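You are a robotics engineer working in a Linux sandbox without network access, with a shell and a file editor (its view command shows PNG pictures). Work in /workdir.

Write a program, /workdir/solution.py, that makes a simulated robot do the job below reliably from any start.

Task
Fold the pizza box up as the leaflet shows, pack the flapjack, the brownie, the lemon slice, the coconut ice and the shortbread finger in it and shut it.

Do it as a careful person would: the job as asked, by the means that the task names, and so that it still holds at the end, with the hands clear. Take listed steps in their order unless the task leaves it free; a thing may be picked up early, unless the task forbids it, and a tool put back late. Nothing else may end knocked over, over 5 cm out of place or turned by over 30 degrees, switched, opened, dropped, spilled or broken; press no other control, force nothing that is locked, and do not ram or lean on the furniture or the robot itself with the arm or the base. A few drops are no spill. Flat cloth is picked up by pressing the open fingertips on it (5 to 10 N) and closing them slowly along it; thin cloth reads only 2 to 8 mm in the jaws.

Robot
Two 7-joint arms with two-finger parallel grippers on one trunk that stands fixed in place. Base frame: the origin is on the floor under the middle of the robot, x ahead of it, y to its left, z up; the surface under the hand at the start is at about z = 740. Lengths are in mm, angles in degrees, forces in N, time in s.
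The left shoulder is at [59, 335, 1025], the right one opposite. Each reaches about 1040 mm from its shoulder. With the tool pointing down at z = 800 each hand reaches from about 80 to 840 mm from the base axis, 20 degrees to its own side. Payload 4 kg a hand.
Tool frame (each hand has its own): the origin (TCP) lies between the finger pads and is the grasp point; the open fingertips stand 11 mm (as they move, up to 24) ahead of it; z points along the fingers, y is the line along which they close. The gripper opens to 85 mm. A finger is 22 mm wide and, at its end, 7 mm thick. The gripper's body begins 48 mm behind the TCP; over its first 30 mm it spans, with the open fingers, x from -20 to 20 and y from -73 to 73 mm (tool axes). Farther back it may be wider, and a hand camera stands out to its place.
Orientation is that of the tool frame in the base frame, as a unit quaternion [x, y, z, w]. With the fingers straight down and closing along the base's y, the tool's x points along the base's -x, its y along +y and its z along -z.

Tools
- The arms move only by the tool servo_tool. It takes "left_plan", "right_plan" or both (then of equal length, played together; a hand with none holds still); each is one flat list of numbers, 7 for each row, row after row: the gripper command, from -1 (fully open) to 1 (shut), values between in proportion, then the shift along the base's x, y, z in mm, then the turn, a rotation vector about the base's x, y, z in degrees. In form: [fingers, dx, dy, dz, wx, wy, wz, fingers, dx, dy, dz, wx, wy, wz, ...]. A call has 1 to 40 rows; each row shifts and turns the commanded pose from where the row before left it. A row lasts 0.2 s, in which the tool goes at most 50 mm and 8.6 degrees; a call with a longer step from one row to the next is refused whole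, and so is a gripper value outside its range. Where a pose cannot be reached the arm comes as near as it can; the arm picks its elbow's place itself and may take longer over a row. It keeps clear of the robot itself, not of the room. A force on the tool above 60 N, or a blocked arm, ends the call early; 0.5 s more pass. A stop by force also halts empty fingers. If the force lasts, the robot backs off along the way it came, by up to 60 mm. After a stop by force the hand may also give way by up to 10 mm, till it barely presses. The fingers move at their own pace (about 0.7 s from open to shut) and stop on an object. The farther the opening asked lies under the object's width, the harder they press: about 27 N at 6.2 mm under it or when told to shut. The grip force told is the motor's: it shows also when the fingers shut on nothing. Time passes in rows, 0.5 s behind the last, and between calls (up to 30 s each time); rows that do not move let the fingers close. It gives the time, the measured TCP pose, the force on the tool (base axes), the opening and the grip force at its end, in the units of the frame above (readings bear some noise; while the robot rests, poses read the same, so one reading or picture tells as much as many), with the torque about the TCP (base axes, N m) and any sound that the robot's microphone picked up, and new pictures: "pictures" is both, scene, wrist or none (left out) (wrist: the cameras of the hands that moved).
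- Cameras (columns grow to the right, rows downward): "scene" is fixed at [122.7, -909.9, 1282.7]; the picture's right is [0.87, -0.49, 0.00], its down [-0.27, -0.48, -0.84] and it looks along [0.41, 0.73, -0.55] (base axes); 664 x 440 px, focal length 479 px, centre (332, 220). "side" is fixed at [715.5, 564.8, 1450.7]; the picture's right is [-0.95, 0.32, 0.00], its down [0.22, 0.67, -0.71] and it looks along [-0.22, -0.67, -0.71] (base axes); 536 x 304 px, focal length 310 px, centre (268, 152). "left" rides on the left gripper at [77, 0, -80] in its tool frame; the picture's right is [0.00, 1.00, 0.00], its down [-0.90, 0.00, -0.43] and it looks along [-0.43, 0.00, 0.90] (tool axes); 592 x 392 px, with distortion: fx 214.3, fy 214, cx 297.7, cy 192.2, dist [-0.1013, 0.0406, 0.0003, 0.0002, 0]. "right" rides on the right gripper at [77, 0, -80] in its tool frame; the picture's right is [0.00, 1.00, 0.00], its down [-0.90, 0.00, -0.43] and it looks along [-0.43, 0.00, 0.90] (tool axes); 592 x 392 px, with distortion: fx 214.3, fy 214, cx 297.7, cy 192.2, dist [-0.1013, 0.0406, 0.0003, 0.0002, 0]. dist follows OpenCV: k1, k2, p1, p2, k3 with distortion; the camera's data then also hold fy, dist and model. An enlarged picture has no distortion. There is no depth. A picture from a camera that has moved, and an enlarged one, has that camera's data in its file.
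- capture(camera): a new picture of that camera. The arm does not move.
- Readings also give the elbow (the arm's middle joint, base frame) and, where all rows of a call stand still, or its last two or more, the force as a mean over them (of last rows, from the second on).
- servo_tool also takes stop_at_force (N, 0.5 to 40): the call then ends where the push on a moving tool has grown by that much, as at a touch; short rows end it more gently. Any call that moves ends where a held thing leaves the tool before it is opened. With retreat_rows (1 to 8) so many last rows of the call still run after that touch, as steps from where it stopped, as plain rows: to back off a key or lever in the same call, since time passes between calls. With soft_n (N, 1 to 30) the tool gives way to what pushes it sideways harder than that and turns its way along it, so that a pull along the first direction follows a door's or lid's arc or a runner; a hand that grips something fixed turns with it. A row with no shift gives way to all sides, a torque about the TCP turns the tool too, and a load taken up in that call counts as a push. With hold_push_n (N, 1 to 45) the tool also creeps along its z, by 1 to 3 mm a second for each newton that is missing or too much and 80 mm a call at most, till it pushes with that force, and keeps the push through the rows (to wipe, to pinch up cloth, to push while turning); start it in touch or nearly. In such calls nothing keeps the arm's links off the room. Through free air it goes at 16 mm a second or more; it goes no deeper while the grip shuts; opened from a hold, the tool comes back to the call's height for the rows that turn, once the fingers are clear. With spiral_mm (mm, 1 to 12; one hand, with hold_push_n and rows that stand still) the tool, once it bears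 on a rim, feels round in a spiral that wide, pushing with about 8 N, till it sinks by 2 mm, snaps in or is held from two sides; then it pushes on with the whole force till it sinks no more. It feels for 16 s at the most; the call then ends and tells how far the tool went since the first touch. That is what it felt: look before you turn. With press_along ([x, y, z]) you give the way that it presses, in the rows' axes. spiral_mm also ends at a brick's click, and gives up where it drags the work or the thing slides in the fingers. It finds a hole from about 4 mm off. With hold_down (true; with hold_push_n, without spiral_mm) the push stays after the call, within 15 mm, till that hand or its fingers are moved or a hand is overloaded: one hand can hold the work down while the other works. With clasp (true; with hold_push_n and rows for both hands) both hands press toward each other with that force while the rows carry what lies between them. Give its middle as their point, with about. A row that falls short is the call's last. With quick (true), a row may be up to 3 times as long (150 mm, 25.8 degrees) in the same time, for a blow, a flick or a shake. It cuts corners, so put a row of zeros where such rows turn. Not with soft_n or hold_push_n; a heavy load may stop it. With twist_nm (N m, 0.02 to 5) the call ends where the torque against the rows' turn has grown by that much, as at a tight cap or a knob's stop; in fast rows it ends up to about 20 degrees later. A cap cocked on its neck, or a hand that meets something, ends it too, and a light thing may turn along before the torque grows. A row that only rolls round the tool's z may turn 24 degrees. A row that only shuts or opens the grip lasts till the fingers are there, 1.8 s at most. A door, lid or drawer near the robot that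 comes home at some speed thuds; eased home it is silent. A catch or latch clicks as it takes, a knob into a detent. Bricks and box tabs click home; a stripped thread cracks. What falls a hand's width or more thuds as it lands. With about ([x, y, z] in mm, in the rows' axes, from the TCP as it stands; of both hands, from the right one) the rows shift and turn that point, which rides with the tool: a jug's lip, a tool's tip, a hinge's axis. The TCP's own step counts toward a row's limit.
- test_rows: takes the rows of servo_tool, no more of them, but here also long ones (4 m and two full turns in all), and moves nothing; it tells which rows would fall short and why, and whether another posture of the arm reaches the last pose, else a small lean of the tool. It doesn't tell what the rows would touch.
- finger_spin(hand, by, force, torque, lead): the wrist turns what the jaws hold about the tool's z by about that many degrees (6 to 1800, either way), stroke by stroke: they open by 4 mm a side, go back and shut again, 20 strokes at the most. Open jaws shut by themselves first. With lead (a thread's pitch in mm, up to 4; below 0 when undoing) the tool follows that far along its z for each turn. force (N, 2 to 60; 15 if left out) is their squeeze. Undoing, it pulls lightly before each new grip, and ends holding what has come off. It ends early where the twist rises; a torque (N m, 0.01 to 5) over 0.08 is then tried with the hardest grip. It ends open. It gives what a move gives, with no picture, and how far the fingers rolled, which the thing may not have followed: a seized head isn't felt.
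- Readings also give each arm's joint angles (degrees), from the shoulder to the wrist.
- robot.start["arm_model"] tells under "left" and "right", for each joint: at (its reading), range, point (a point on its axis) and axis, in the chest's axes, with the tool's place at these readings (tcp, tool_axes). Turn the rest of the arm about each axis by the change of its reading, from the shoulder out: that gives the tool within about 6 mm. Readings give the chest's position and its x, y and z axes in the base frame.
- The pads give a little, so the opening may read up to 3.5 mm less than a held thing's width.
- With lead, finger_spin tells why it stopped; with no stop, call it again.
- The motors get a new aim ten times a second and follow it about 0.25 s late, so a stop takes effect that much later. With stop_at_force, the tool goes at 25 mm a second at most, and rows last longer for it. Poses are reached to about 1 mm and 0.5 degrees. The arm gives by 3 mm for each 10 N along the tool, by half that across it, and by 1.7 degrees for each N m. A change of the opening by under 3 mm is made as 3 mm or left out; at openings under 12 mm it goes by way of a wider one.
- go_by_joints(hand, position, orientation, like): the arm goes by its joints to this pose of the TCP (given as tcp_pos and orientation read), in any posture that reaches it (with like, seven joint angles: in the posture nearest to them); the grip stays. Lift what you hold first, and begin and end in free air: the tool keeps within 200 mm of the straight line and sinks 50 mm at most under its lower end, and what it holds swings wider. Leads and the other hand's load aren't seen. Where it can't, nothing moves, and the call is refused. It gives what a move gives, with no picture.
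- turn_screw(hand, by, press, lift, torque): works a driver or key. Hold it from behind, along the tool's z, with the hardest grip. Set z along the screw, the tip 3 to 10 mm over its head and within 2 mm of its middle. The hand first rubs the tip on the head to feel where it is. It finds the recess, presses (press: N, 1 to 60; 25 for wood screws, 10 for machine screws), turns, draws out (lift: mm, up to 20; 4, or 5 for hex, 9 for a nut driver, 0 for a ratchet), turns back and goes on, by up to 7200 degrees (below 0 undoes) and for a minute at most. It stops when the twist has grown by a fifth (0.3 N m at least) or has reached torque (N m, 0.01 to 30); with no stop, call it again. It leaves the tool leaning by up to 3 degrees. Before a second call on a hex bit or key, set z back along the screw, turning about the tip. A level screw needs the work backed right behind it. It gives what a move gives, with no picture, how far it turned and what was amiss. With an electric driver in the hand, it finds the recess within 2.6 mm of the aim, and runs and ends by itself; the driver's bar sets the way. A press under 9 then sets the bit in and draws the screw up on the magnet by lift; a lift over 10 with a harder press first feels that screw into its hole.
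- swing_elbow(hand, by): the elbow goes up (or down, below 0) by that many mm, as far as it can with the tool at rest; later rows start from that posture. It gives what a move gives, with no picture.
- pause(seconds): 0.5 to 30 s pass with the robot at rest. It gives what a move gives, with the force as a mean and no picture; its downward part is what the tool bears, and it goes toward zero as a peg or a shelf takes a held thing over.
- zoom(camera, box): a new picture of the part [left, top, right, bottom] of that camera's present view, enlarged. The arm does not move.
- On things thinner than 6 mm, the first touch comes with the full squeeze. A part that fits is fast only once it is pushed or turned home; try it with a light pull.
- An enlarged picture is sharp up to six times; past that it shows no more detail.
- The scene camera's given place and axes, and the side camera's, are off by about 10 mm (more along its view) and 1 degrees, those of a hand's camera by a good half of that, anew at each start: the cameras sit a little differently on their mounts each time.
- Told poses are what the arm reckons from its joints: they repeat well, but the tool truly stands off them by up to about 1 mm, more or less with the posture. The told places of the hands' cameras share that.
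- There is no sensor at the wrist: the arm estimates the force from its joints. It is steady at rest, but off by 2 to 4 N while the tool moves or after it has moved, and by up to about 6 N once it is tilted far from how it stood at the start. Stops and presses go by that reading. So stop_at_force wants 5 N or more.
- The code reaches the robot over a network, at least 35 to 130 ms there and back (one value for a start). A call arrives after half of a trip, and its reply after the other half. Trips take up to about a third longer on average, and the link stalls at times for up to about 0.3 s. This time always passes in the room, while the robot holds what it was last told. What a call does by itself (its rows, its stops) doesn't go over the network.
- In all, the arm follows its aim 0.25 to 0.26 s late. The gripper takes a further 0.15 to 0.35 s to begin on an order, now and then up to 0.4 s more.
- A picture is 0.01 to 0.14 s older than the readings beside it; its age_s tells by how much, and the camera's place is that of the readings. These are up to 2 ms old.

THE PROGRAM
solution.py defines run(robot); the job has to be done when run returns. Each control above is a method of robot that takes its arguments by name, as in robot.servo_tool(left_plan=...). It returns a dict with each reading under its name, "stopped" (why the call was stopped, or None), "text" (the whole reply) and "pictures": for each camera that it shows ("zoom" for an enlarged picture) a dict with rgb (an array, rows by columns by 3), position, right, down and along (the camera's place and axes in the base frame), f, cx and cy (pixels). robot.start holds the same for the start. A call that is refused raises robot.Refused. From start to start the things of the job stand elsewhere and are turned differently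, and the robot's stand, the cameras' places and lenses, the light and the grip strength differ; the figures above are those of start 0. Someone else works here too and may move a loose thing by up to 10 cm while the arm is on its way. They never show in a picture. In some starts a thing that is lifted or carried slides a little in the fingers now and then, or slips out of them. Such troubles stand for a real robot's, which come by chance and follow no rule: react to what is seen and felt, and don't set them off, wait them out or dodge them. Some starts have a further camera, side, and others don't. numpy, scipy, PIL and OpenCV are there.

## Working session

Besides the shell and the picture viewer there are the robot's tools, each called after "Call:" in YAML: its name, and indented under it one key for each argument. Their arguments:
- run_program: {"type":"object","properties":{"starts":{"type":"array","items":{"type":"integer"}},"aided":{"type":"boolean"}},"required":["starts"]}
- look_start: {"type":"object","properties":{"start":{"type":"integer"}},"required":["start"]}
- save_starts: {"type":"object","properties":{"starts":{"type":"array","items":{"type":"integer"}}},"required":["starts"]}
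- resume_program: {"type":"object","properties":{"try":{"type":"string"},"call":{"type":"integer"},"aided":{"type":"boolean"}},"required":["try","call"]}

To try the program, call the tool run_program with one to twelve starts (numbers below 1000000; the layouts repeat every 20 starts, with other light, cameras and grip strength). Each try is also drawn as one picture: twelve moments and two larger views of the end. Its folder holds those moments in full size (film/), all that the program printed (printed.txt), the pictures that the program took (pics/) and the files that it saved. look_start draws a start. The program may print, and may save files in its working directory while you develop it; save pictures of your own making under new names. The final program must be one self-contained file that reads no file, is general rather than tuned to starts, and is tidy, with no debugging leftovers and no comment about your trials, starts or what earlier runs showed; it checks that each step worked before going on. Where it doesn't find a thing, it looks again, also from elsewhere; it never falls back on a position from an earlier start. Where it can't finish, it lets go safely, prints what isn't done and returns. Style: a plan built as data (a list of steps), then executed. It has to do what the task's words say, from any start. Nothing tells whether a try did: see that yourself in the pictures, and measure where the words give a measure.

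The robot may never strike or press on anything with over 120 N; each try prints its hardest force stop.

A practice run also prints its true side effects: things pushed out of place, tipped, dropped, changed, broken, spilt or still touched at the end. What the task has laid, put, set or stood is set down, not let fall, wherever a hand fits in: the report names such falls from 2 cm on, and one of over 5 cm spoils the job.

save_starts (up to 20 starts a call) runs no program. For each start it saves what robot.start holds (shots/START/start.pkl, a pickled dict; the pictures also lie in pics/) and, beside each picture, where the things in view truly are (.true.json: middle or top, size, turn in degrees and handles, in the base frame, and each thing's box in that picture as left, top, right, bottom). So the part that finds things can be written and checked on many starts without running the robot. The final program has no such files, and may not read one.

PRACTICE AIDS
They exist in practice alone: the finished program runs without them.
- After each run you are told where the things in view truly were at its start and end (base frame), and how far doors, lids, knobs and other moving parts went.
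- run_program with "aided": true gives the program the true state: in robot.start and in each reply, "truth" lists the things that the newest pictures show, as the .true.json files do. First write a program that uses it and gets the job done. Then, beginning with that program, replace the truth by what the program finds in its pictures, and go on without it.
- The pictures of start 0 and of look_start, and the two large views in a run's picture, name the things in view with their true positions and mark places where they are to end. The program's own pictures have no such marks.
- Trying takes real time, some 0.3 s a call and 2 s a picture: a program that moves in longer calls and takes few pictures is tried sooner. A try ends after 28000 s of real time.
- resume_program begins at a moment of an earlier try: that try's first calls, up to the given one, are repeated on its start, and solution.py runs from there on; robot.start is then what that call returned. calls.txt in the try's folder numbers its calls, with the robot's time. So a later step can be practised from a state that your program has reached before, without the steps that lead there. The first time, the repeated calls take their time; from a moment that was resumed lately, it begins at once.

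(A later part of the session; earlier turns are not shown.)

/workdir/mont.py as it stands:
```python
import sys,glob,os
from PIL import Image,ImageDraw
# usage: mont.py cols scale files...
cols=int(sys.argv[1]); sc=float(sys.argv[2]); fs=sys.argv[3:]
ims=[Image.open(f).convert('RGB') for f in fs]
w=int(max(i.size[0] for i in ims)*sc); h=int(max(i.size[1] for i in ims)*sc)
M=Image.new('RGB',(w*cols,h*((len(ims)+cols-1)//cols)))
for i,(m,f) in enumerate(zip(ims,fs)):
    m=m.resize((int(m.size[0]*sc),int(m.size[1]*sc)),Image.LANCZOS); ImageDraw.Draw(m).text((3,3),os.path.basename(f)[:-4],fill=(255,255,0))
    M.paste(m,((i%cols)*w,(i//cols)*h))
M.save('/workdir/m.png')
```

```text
truly, at the start (base frame, mm): pizza box middle [427.0, -295.0, 741.0], turned -176.0 degrees; flapjack middle [625.0, -96.0, 749.0], turned -177.0 degrees; pizza box inside top [427.0, -297.0, 743.0], turned -176.0 degrees; brownie middle [475.0, 204.0, 750.0], turned -2.0 degrees; lemon slice middle [590.0, 62.0, 750.0], turned -37.0 degrees; coconut ice middle [458.0, 42.0, 750.0], turned 46.0 degrees; shortbread finger middle [351.0, 108.0, 748.0], turned -14.0 degrees; pizza box back wall middle [435.0, -416.0, 741.0], turned to -0.0 degrees (shut 90.0, open 0.0); pizza box left side middle [542.0, -288.0, 741.0], turned to 0.0 degrees (shut 90.0, open 0.0); pizza box left back ear middle [550.0, -408.0, 741.0], turned to 0.0 degrees (shut 90.0, open 0.0); pizza box right side middle [312.0, -302.0, 741.0], turned to 0.0 degrees (shut 90.0, open 0.0); pizza box right back ear middle [319.0, -422.0, 741.0], turned to 0.0 degrees (shut 90.0, open 0.0); pizza box front wall middle [419.0, -175.0, 741.0], turned to -0.0 degrees (shut 90.0, open 0.0); pizza box lid middle [442.0, -531.0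, 741.0], turned to 0.0 degrees (shut 90.0, open 0.0); pizza box left front ear middle [534.0, -166.0, 741.0], turned to -0.0 degrees (shut 90.0, open 0.0); pizza box left lid wing middle [548.0, -527.0, 741.0], turned to 0.0 degrees (shut 90.0, open 0.0)
truly, at the end (base frame, mm): pizza box middle [456.0, -115.0, 741.0], turned 165.0 degrees; flapjack middle [481.0, -165.0, 752.0], turned 74.0 degrees; pizza box inside top [456.0, -117.0, 743.0], turned 165.0 degrees; brownie middle [408.0, -156.0, 753.0], turned -15.0 degrees; lemon slice middle [500.0, -91.0, 753.0], turned -106.0 degrees; coconut ice middle [435.0, -54.0, 753.0], turned -16.0 degrees; shortbread finger middle [423.0, -103.0, 751.0], turned -15.0 degrees; pizza box wall top middle [481.0, -25.0, 790.0], turned to 80.6 degrees (shut 90.0, open 0.0); pizza box front wall middle [482.0, -22.0, 766.0], turned to 89.5 degrees (shut 90.0, open 0.0); pizza box inner wall middle [480.0, -28.0, 767.0], turned to 98.4 degrees (shut 90.0, open 0.0); pizza box right front ear middle [421.0, -8.0, 766.0], turned to 89.6 degrees (shut 90.0, open 0.0); pizza box lid flap middle [478.0, -35.0, 765.0], turned to 101.4 degrees (shut 90.0, open 0.0); pizza box back wall middle [431.0, -208.0, 766.0], turned to 90.8 degrees (shut 90.0, open 0.0); pizza box left front ear middle [541.0, -41.0, 766.0], turned to 89.6 degrees (shut 90.0, open 0.0); pizza box right back ear middle [370.0, -184.0, 766.0], turned to 98.6 degrees (shut 90.0, open 0.0); pizza box left back ear middle [495.0, -219.0, 766.0], turned to 97.1 degrees (shut 90.0, open 0.0)
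truly, parts that move: pizza box back wall turns from 90 (shut) to 0 (open) degrees: -0 at the start, -0 to 90.8 on the way, 90.8 at the end; pizza box left side turns from 90 (shut) to 0 (open) degrees: 0 at the start, 0 to 146.4 on the way, 89.7 at the end; pizza box left back ear turns from 90 (shut) to 0 (open) degrees: 0 at the start, -27.9 to 165 on the way, 97.1 at the end; pizza box right side turns from 90 (shut) to 0 (open) degrees: 0 at the start, 0 to 144.7 on the way, 89.6 at the end; pizza box right back ear turns from 90 (shut) to 0 (open) degrees: 0 at the start, -23.9 to 167.9 on the way, 98.6 at the end; pizza box front wall turns from 90 (shut) to 0 (open) degrees: -0 at the start, -0 to 92.2 on the way, 89.5 at the end; pizza box lid turns from 90 (shut) to 0 (open) degrees: 0 at the start, -3.6 to 90.9 on the way, 90.9 at the end; pizza box left front ear turns from 90 (shut) to 0 (open) degrees: -0 at the start, -27.9 to 147.4 on the way, 89.6 at the end
The box is folded, packed and shut.

start 78: the program ran to its end; ended at 869 s after 501 calls; force stops 0; side effects: none; picture: runs/100_start78/film.png
truly, at the start (base frame, mm): pizza box middle [403.0, -225.0, 741.0], turned 178.0 degrees; flapjack middle [342.0, 68.0, 749.0], turned -125.0 degrees; pizza box inside top [403.0, -226.0, 743.0], turned 178.0 degrees; brownie middle [510.0, 254.0, 750.0], turned -6.0 degrees; lemon slice middle [380.0, 163.0, 750.0], turned -110.0 degrees; coconut ice middle [308.0, 254.0, 750.0], turned -76.0 degrees; shortbread finger middle [484.0, 134.0, 748.0], turned 51.0 degrees; pizza box front wall middle [407.0, -104.0, 741.0], turned to -0.0 degrees (shut 90.0, open 0.0); pizza box wall top middle [408.0, -77.0, 741.0],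 turned to -0.0 degrees (shut 90.0, open 0.0); pizza box inner wall middle [410.0, -50.0, 741.0], turned to 0.0 degrees (shut 90.0, open 0.0); pizza box left front ear middle [523.0, -107.0, 741.0], turned to -0.0 degrees (shut 90.0, open 0.0); pizza box left side middle [518.0, -229.0, 741.0], turned to 0.0 degrees (shut 90.0, open 0.0); pizza box right front ear middle [292.0, -98.0, 741.0], turned to -0.0 degrees (shut 90.0, open 0.0); box leaflet middle [743.0, -140.0, 873.0], turned -96.0 degrees; pizza box right side middle [287.0, -220.0, 741.0], turned to 0.0 degrees (shut 90.0, open 0.0); pizza box back wall middle [398.0, -345.0, 741.0], turned to -0.0 degrees (shut 90.0, open 0.0)
truly, at the end (base frame, mm): pizza box middle [456.0, -116.0, 741.0], turned 165.0 degrees; flapjack middle [480.0, -164.0, 752.0], turned -105.0 degrees; pizza box inside top [455.0, -118.0, 743.0], turned 165.0 degrees; brownie middle [407.0, -158.0, 753.0], turned -14.0 degrees; lemon slice middle [499.0, -91.0, 753.0], turned -105.0 degrees; coconut ice middle [433.0, -54.0, 753.0], turned -15.0 degrees; shortbread finger middle [421.0, -106.0, 751.0], turned 165.0 degrees; pizza box wall top middle [480.0, -26.0, 790.0], turned to 81.3 degrees (shut 90.0, open 0.0); pizza box front wall middle [481.0, -23.0, 766.0], turned to 89.5 degrees (shut 90.0, open 0.0); pizza box inner wall middle [479.0, -30.0, 767.0], turned to 97.7 degrees (shut 90.0, open 0.0); pizza box lid flap middle [477.0, -37.0, 765.0], turned to 102.3 degrees (shut 90.0, open 0.0); pizza box back wall middle [431.0, -209.0, 766.0], turned to 90.7 degrees (shut 90.0, open 0.0); pizza box left front ear middle [540.0, -42.0, 766.0], turned to 89.6 degrees (shut 90.0, open 0.0); pizza box right back ear middle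 [370.0, -186.0, 766.0], turned to 98.0 degrees (shut 90.0, open 0.0); pizza box left back ear middle [495.0, -220.0, 766.0], turned to 96.3 degrees (shut 90.0, open 0.0); pizza box lid middle [454.0, -120.0, 787.0], turned to 91.0 degrees (shut 90.0, open 0.0)
truly, parts that move: pizza box front wall turns from 90 (shut) to 0 (open) degrees: -0 at the start, -0 to 92.5 on the way, 89.5 at the end; pizza box wall top turns from 90 (shut) to 0 (open) degrees: -0 at the start, -0 to 97.7 on the way, 81.3 at the end; pizza box inner wall turns from 90 (shut) to 0 (open) degrees: 0 at the start, 0 to 108.9 on the way, 97.7 at the end; pizza box left front ear turns from 90 (shut) to 0 (open) degrees: -0 at the start, -27.9 to 147.8 on the way, 89.6 at the end; pizza box left side turns from 90 (shut) to 0 (open) degrees: 0 at the start, 0 to 146.6 on the way, 89.8 at the end; pizza box right front ear turns from 90 (shut) to 0 (open) degrees: -0 at the start, -23.8 to 145.6 on the way, 89.6 at the end; pizza box right side turns from 90 (shut) to 0 (open) degrees: 0 at the start, 0 to 144.6 on the way, 89.6 at the end; pizza box back wall turns from 90 (shut) to 0 (open) degrees: -0 at the start, -0.2 to 90.7 on the way, 90.7 at the end
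The box is folded, packed and shut.

start 79: the program ran to its end; ended at 781 s after 486 calls; force stops 0; side effects: none; picture: runs/100_start79/film.png
truly, at the start (base frame, mm): pizza box middle [501.0, -216.0, 741.0], turned 144.0 degrees; flapjack middle [643.0, 120.0, 749.0], turned 128.0 degrees; pizza box inside top [500.0, -217.0, 743.0], turned 144.0 degrees; brownie middle [486.0, 177.0, 750.0], turned 118.0 degrees; lemon slice middle [635.0, 43.0, 750.0], turned 168.0 degrees; coconut ice middle [379.0, 22.0, 750.0], turned 40.0 degrees; shortbread finger middle [375.0, 132.0, 748.0], turned 99.0 degrees; pizza box right side middle [407.0, -148.0, 741.0], turned to 0.0 degrees (shut 90.0, open 0.0); pizza box front wall middle [571.0, -117.0, 741.0], turned to -0.0 degrees (shut 90.0, open 0.0); pizza box left side middle [595.0, -283.0, 741.0], turned to 0.0 degrees (shut 90.0, open 0.0); pizza box back wall middle [431.0, -314.0, 741.0], turned to -0.0 degrees (shut 90.0, open 0.0); pizza box wall top middle [587.0, -95.0, 741.0], turned to -0.0 degrees (shut 90.0, open 0.0); pizza box right front ear middle [478.0, -49.0, 741.0], turned to -0.0 degrees (shut 90.0, open 0.0); pizza box left front ear middle [666.0, -183.0, 741.0], turned to -0.0 degrees (shut 90.0, open 0.0); pizza box right back ear middle [337.0, -246.0, 741.0], turned to 0.0 degrees (shut 90.0, open 0.0); pizza box inner wall middle [603.0, -73.0, 741.0], turned to 0.0 degrees (shut 90.0, open 0.0)
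truly, at the end (base frame, mm): pizza box middle [461.0, -116.0, 741.0], turned 166.0 degrees; flapjack middle [486.0, -167.0, 752.0], turned 76.0 degrees; pizza box inside top [460.0, -117.0, 743.0], turned 166.0 degrees; brownie middle [412.0, -162.0, 753.0], turned 77.0 degrees; lemon slice middle [501.0, -94.0, 753.0], turned 77.0 degrees; coconut ice middle [437.0, -59.0, 753.0], turned -14.0 degrees; shortbread finger middle [426.0, -107.0, 751.0], turned 167.0 degrees; pizza box wall top middle [483.0, -25.0, 790.0], turned to 80.7 degrees (shut 90.0, open 0.0); pizza box front wall middle [483.0, -22.0, 766.0], turned to 89.5 degrees (shut 90.0, open 0.0); pizza box inner wall middle [482.0, -29.0, 767.0], turned to 98.3 degrees (shut 90.0, open 0.0); pizza box lid flap middle [480.0, -35.0, 766.0], turned to 101.3 degrees (shut 90.0, open 0.0); pizza box right front ear middle [422.0, -10.0, 766.0], turned to 89.6 degrees (shut 90.0, open 0.0); pizza box back wall middle [438.0, -209.0, 766.0], turned to 90.8 degrees (shut 90.0, open 0.0); pizza box left front ear middle [543.0, -40.0, 766.0], turned to 89.6 degrees (shut 90.0, open 0.0); pizza box right back ear middle [377.0, -188.0, 766.0], turned to 97.8 degrees (shut 90.0, open 0.0); pizza box lid middle [460.0, -120.0, 787.0], turned to 90.6 degrees (shut 90.0, open 0.0)
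truly, parts that move: pizza box right side turns from 90 (shut) to 0 (open) degrees: 0 at the start, 0 to 142.7 on the way, 89.4 at the end; pizza box front wall turns from 90 (shut) to 0 (open) degrees: -0 at the start, -0 to 92.8 on the way, 89.5 at the end; pizza box left side turns from 90 (shut) to 0 (open) degrees: 0 at the start, -0.1 to 146.6 on the way, 89.4 at the end; pizza box back wall turns from 90 (shut) to 0 (open) degrees: -0 at the start, -0.2 to 90.8 on the way, 90.8 at the end; pizza box wall top turns from 90 (shut) to 0 (open) degrees: -0 at the start, -0 to 98.1 on the way, 80.7 at the end; pizza box right front ear turns from 90 (shut) to 0 (open) degrees: -0 at the start, -18.5 to 146 on the way, 89.6 at the end; pizza box left front ear turns from 90 (shut) to 0 (open) degrees: -0 at the start, -27.9 to 148.4 on the way, 89.6 at the end; pizza box right back ear turns from 90 (shut) to 0 (open) degrees: 0 at the start, -18.5 to 167.1 on the way, 97.8 at the end
The box is folded, packed and shut.
```

View /workdir/runs/100_start65/film.png

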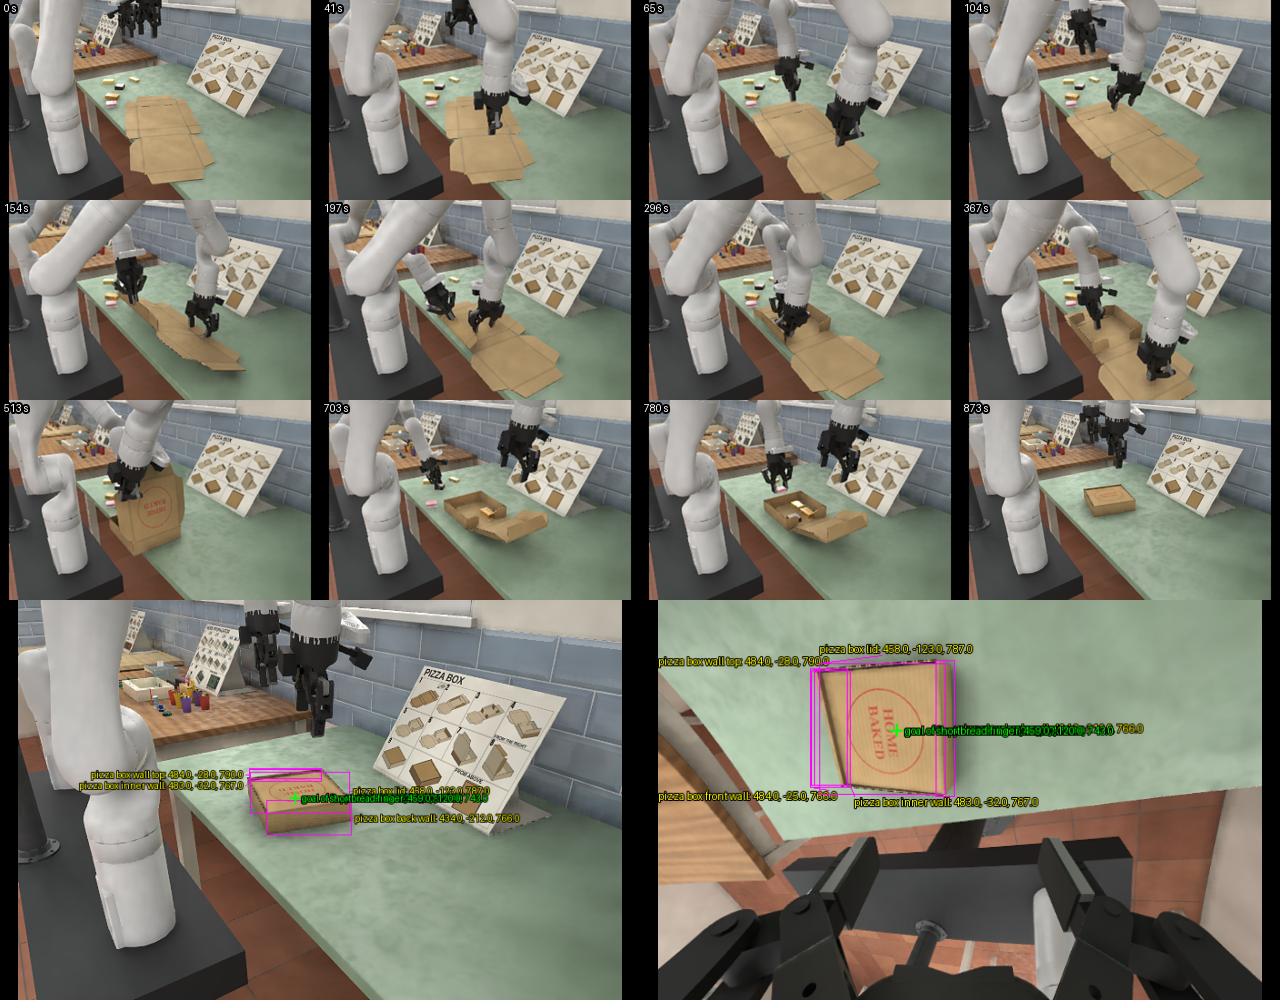

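```bash
cd /workdir; cmp solution.py runs/100_start79/solution.py && cmp solution.py keep/final_100.py && echo same; grep -c "open(\|pickle\|truth\|start [0-9]" solution.py; python - <<'E'
import glob,re
for d in sorted(glob.glob('runs/100_start*')):
    s=''.join('c' if 'capture' in l else 's' for l in open(d+'/calls.txt'))
    # a survey of the cakes is four single pictures in a row, each after one move
    print(d[9:],len(s),'surveys at',[m.start() for m in re.finditer(r'(?<=[sc])(?:sc){4,}(?!c)',s) if len(m.group())>=10 or m.start()<40], end='; ')
E
```

```text
same
0
start65 535 surveys at [12]; start67 493 surveys at [12]; start68 472 surveys at [12]; start69 471 surveys at [12]; start70 479 surveys at [12]; start71 496 surveys at [12]; start73 457 surveys at [12]; start74 506 surveys at [12, 405]; start75 502 surveys at [12]; start76 463 surveys at [12]; start78 501 surveys at [12]; start79 486 surveys at [12]; 
```

```bash
cd /workdir && sed -n 385,432p runs/100_start74/calls.txt | awk '{printf "%s:%.1f%s ", $1,$2-p,substr($4,1,1); p=$2}'; echo; ls runs/100_start74/pics | grep png | awk -F_ '$1>=0' | tail -42 | head -24 | tr '\n' ' '
```

```text
385:658.1s 386:0.0c 387:1.2s 388:2.2s 389:0.7s 390:0.8s 391:1.7s 392:2.2s 393:0.7s 394:0.8s 395:1.7s 396:2.1s 397:0.8s 398:0.7s 399:2.7s 400:0.1c 401:0.0c 402:1.0s 403:1.5s 404:1.5s 405:1.7s 406:1.1s 407:0.1c 408:3.8s 409:0.0c 410:2.0s 411:0.0c 412:3.4s 413:0.0c 414:2.1s 415:0.1c 416:6.4s 417:0.0c 418:7.8s 419:0.1c 420:1.2s 421:0.1c 422:1.1s 423:2.2s 424:0.7s 425:0.8s 426:1.7s 427:2.2s 428:0.7s 429:0.8s 430:3.3s 431:0.1c 432:0.0c 
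397_left.png 399_left.png 422_left.png 423_right.png 428_left.png 430_left.png 432_left.png 447_left.png 448_right.png 454_left.png 456_left.png 458_left.png 460_left.png 462_left.png 465_left.png 467_left.png 469_left.png 479_left.png 480_right.png 485_left.png 487_left.png 489_left.png 496_left.png 497_right.png 
```

```bash
cd /workdir && P=runs/100_start74/pics; python mont.py 2 0.7 $P/447_left.png $P/454_left.png $P/467_left.png $P/485_left.png
```

```text
(no output)
```

View /workdir/m.png

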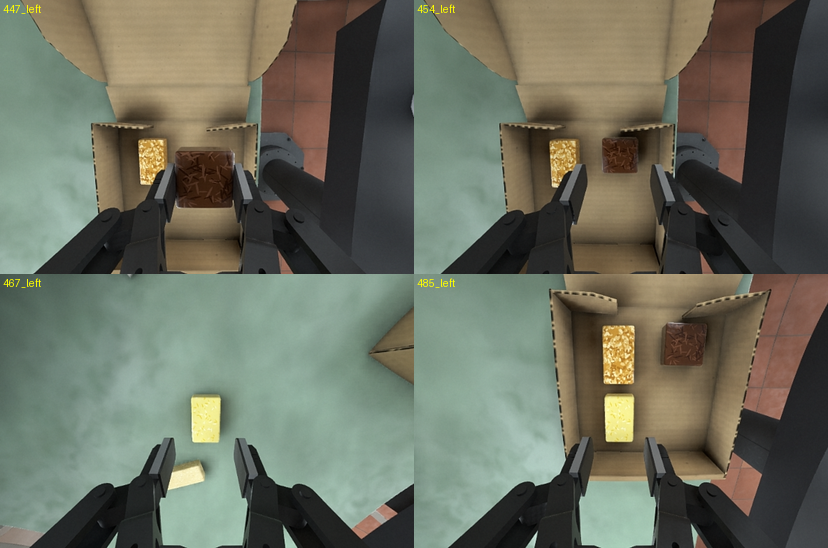

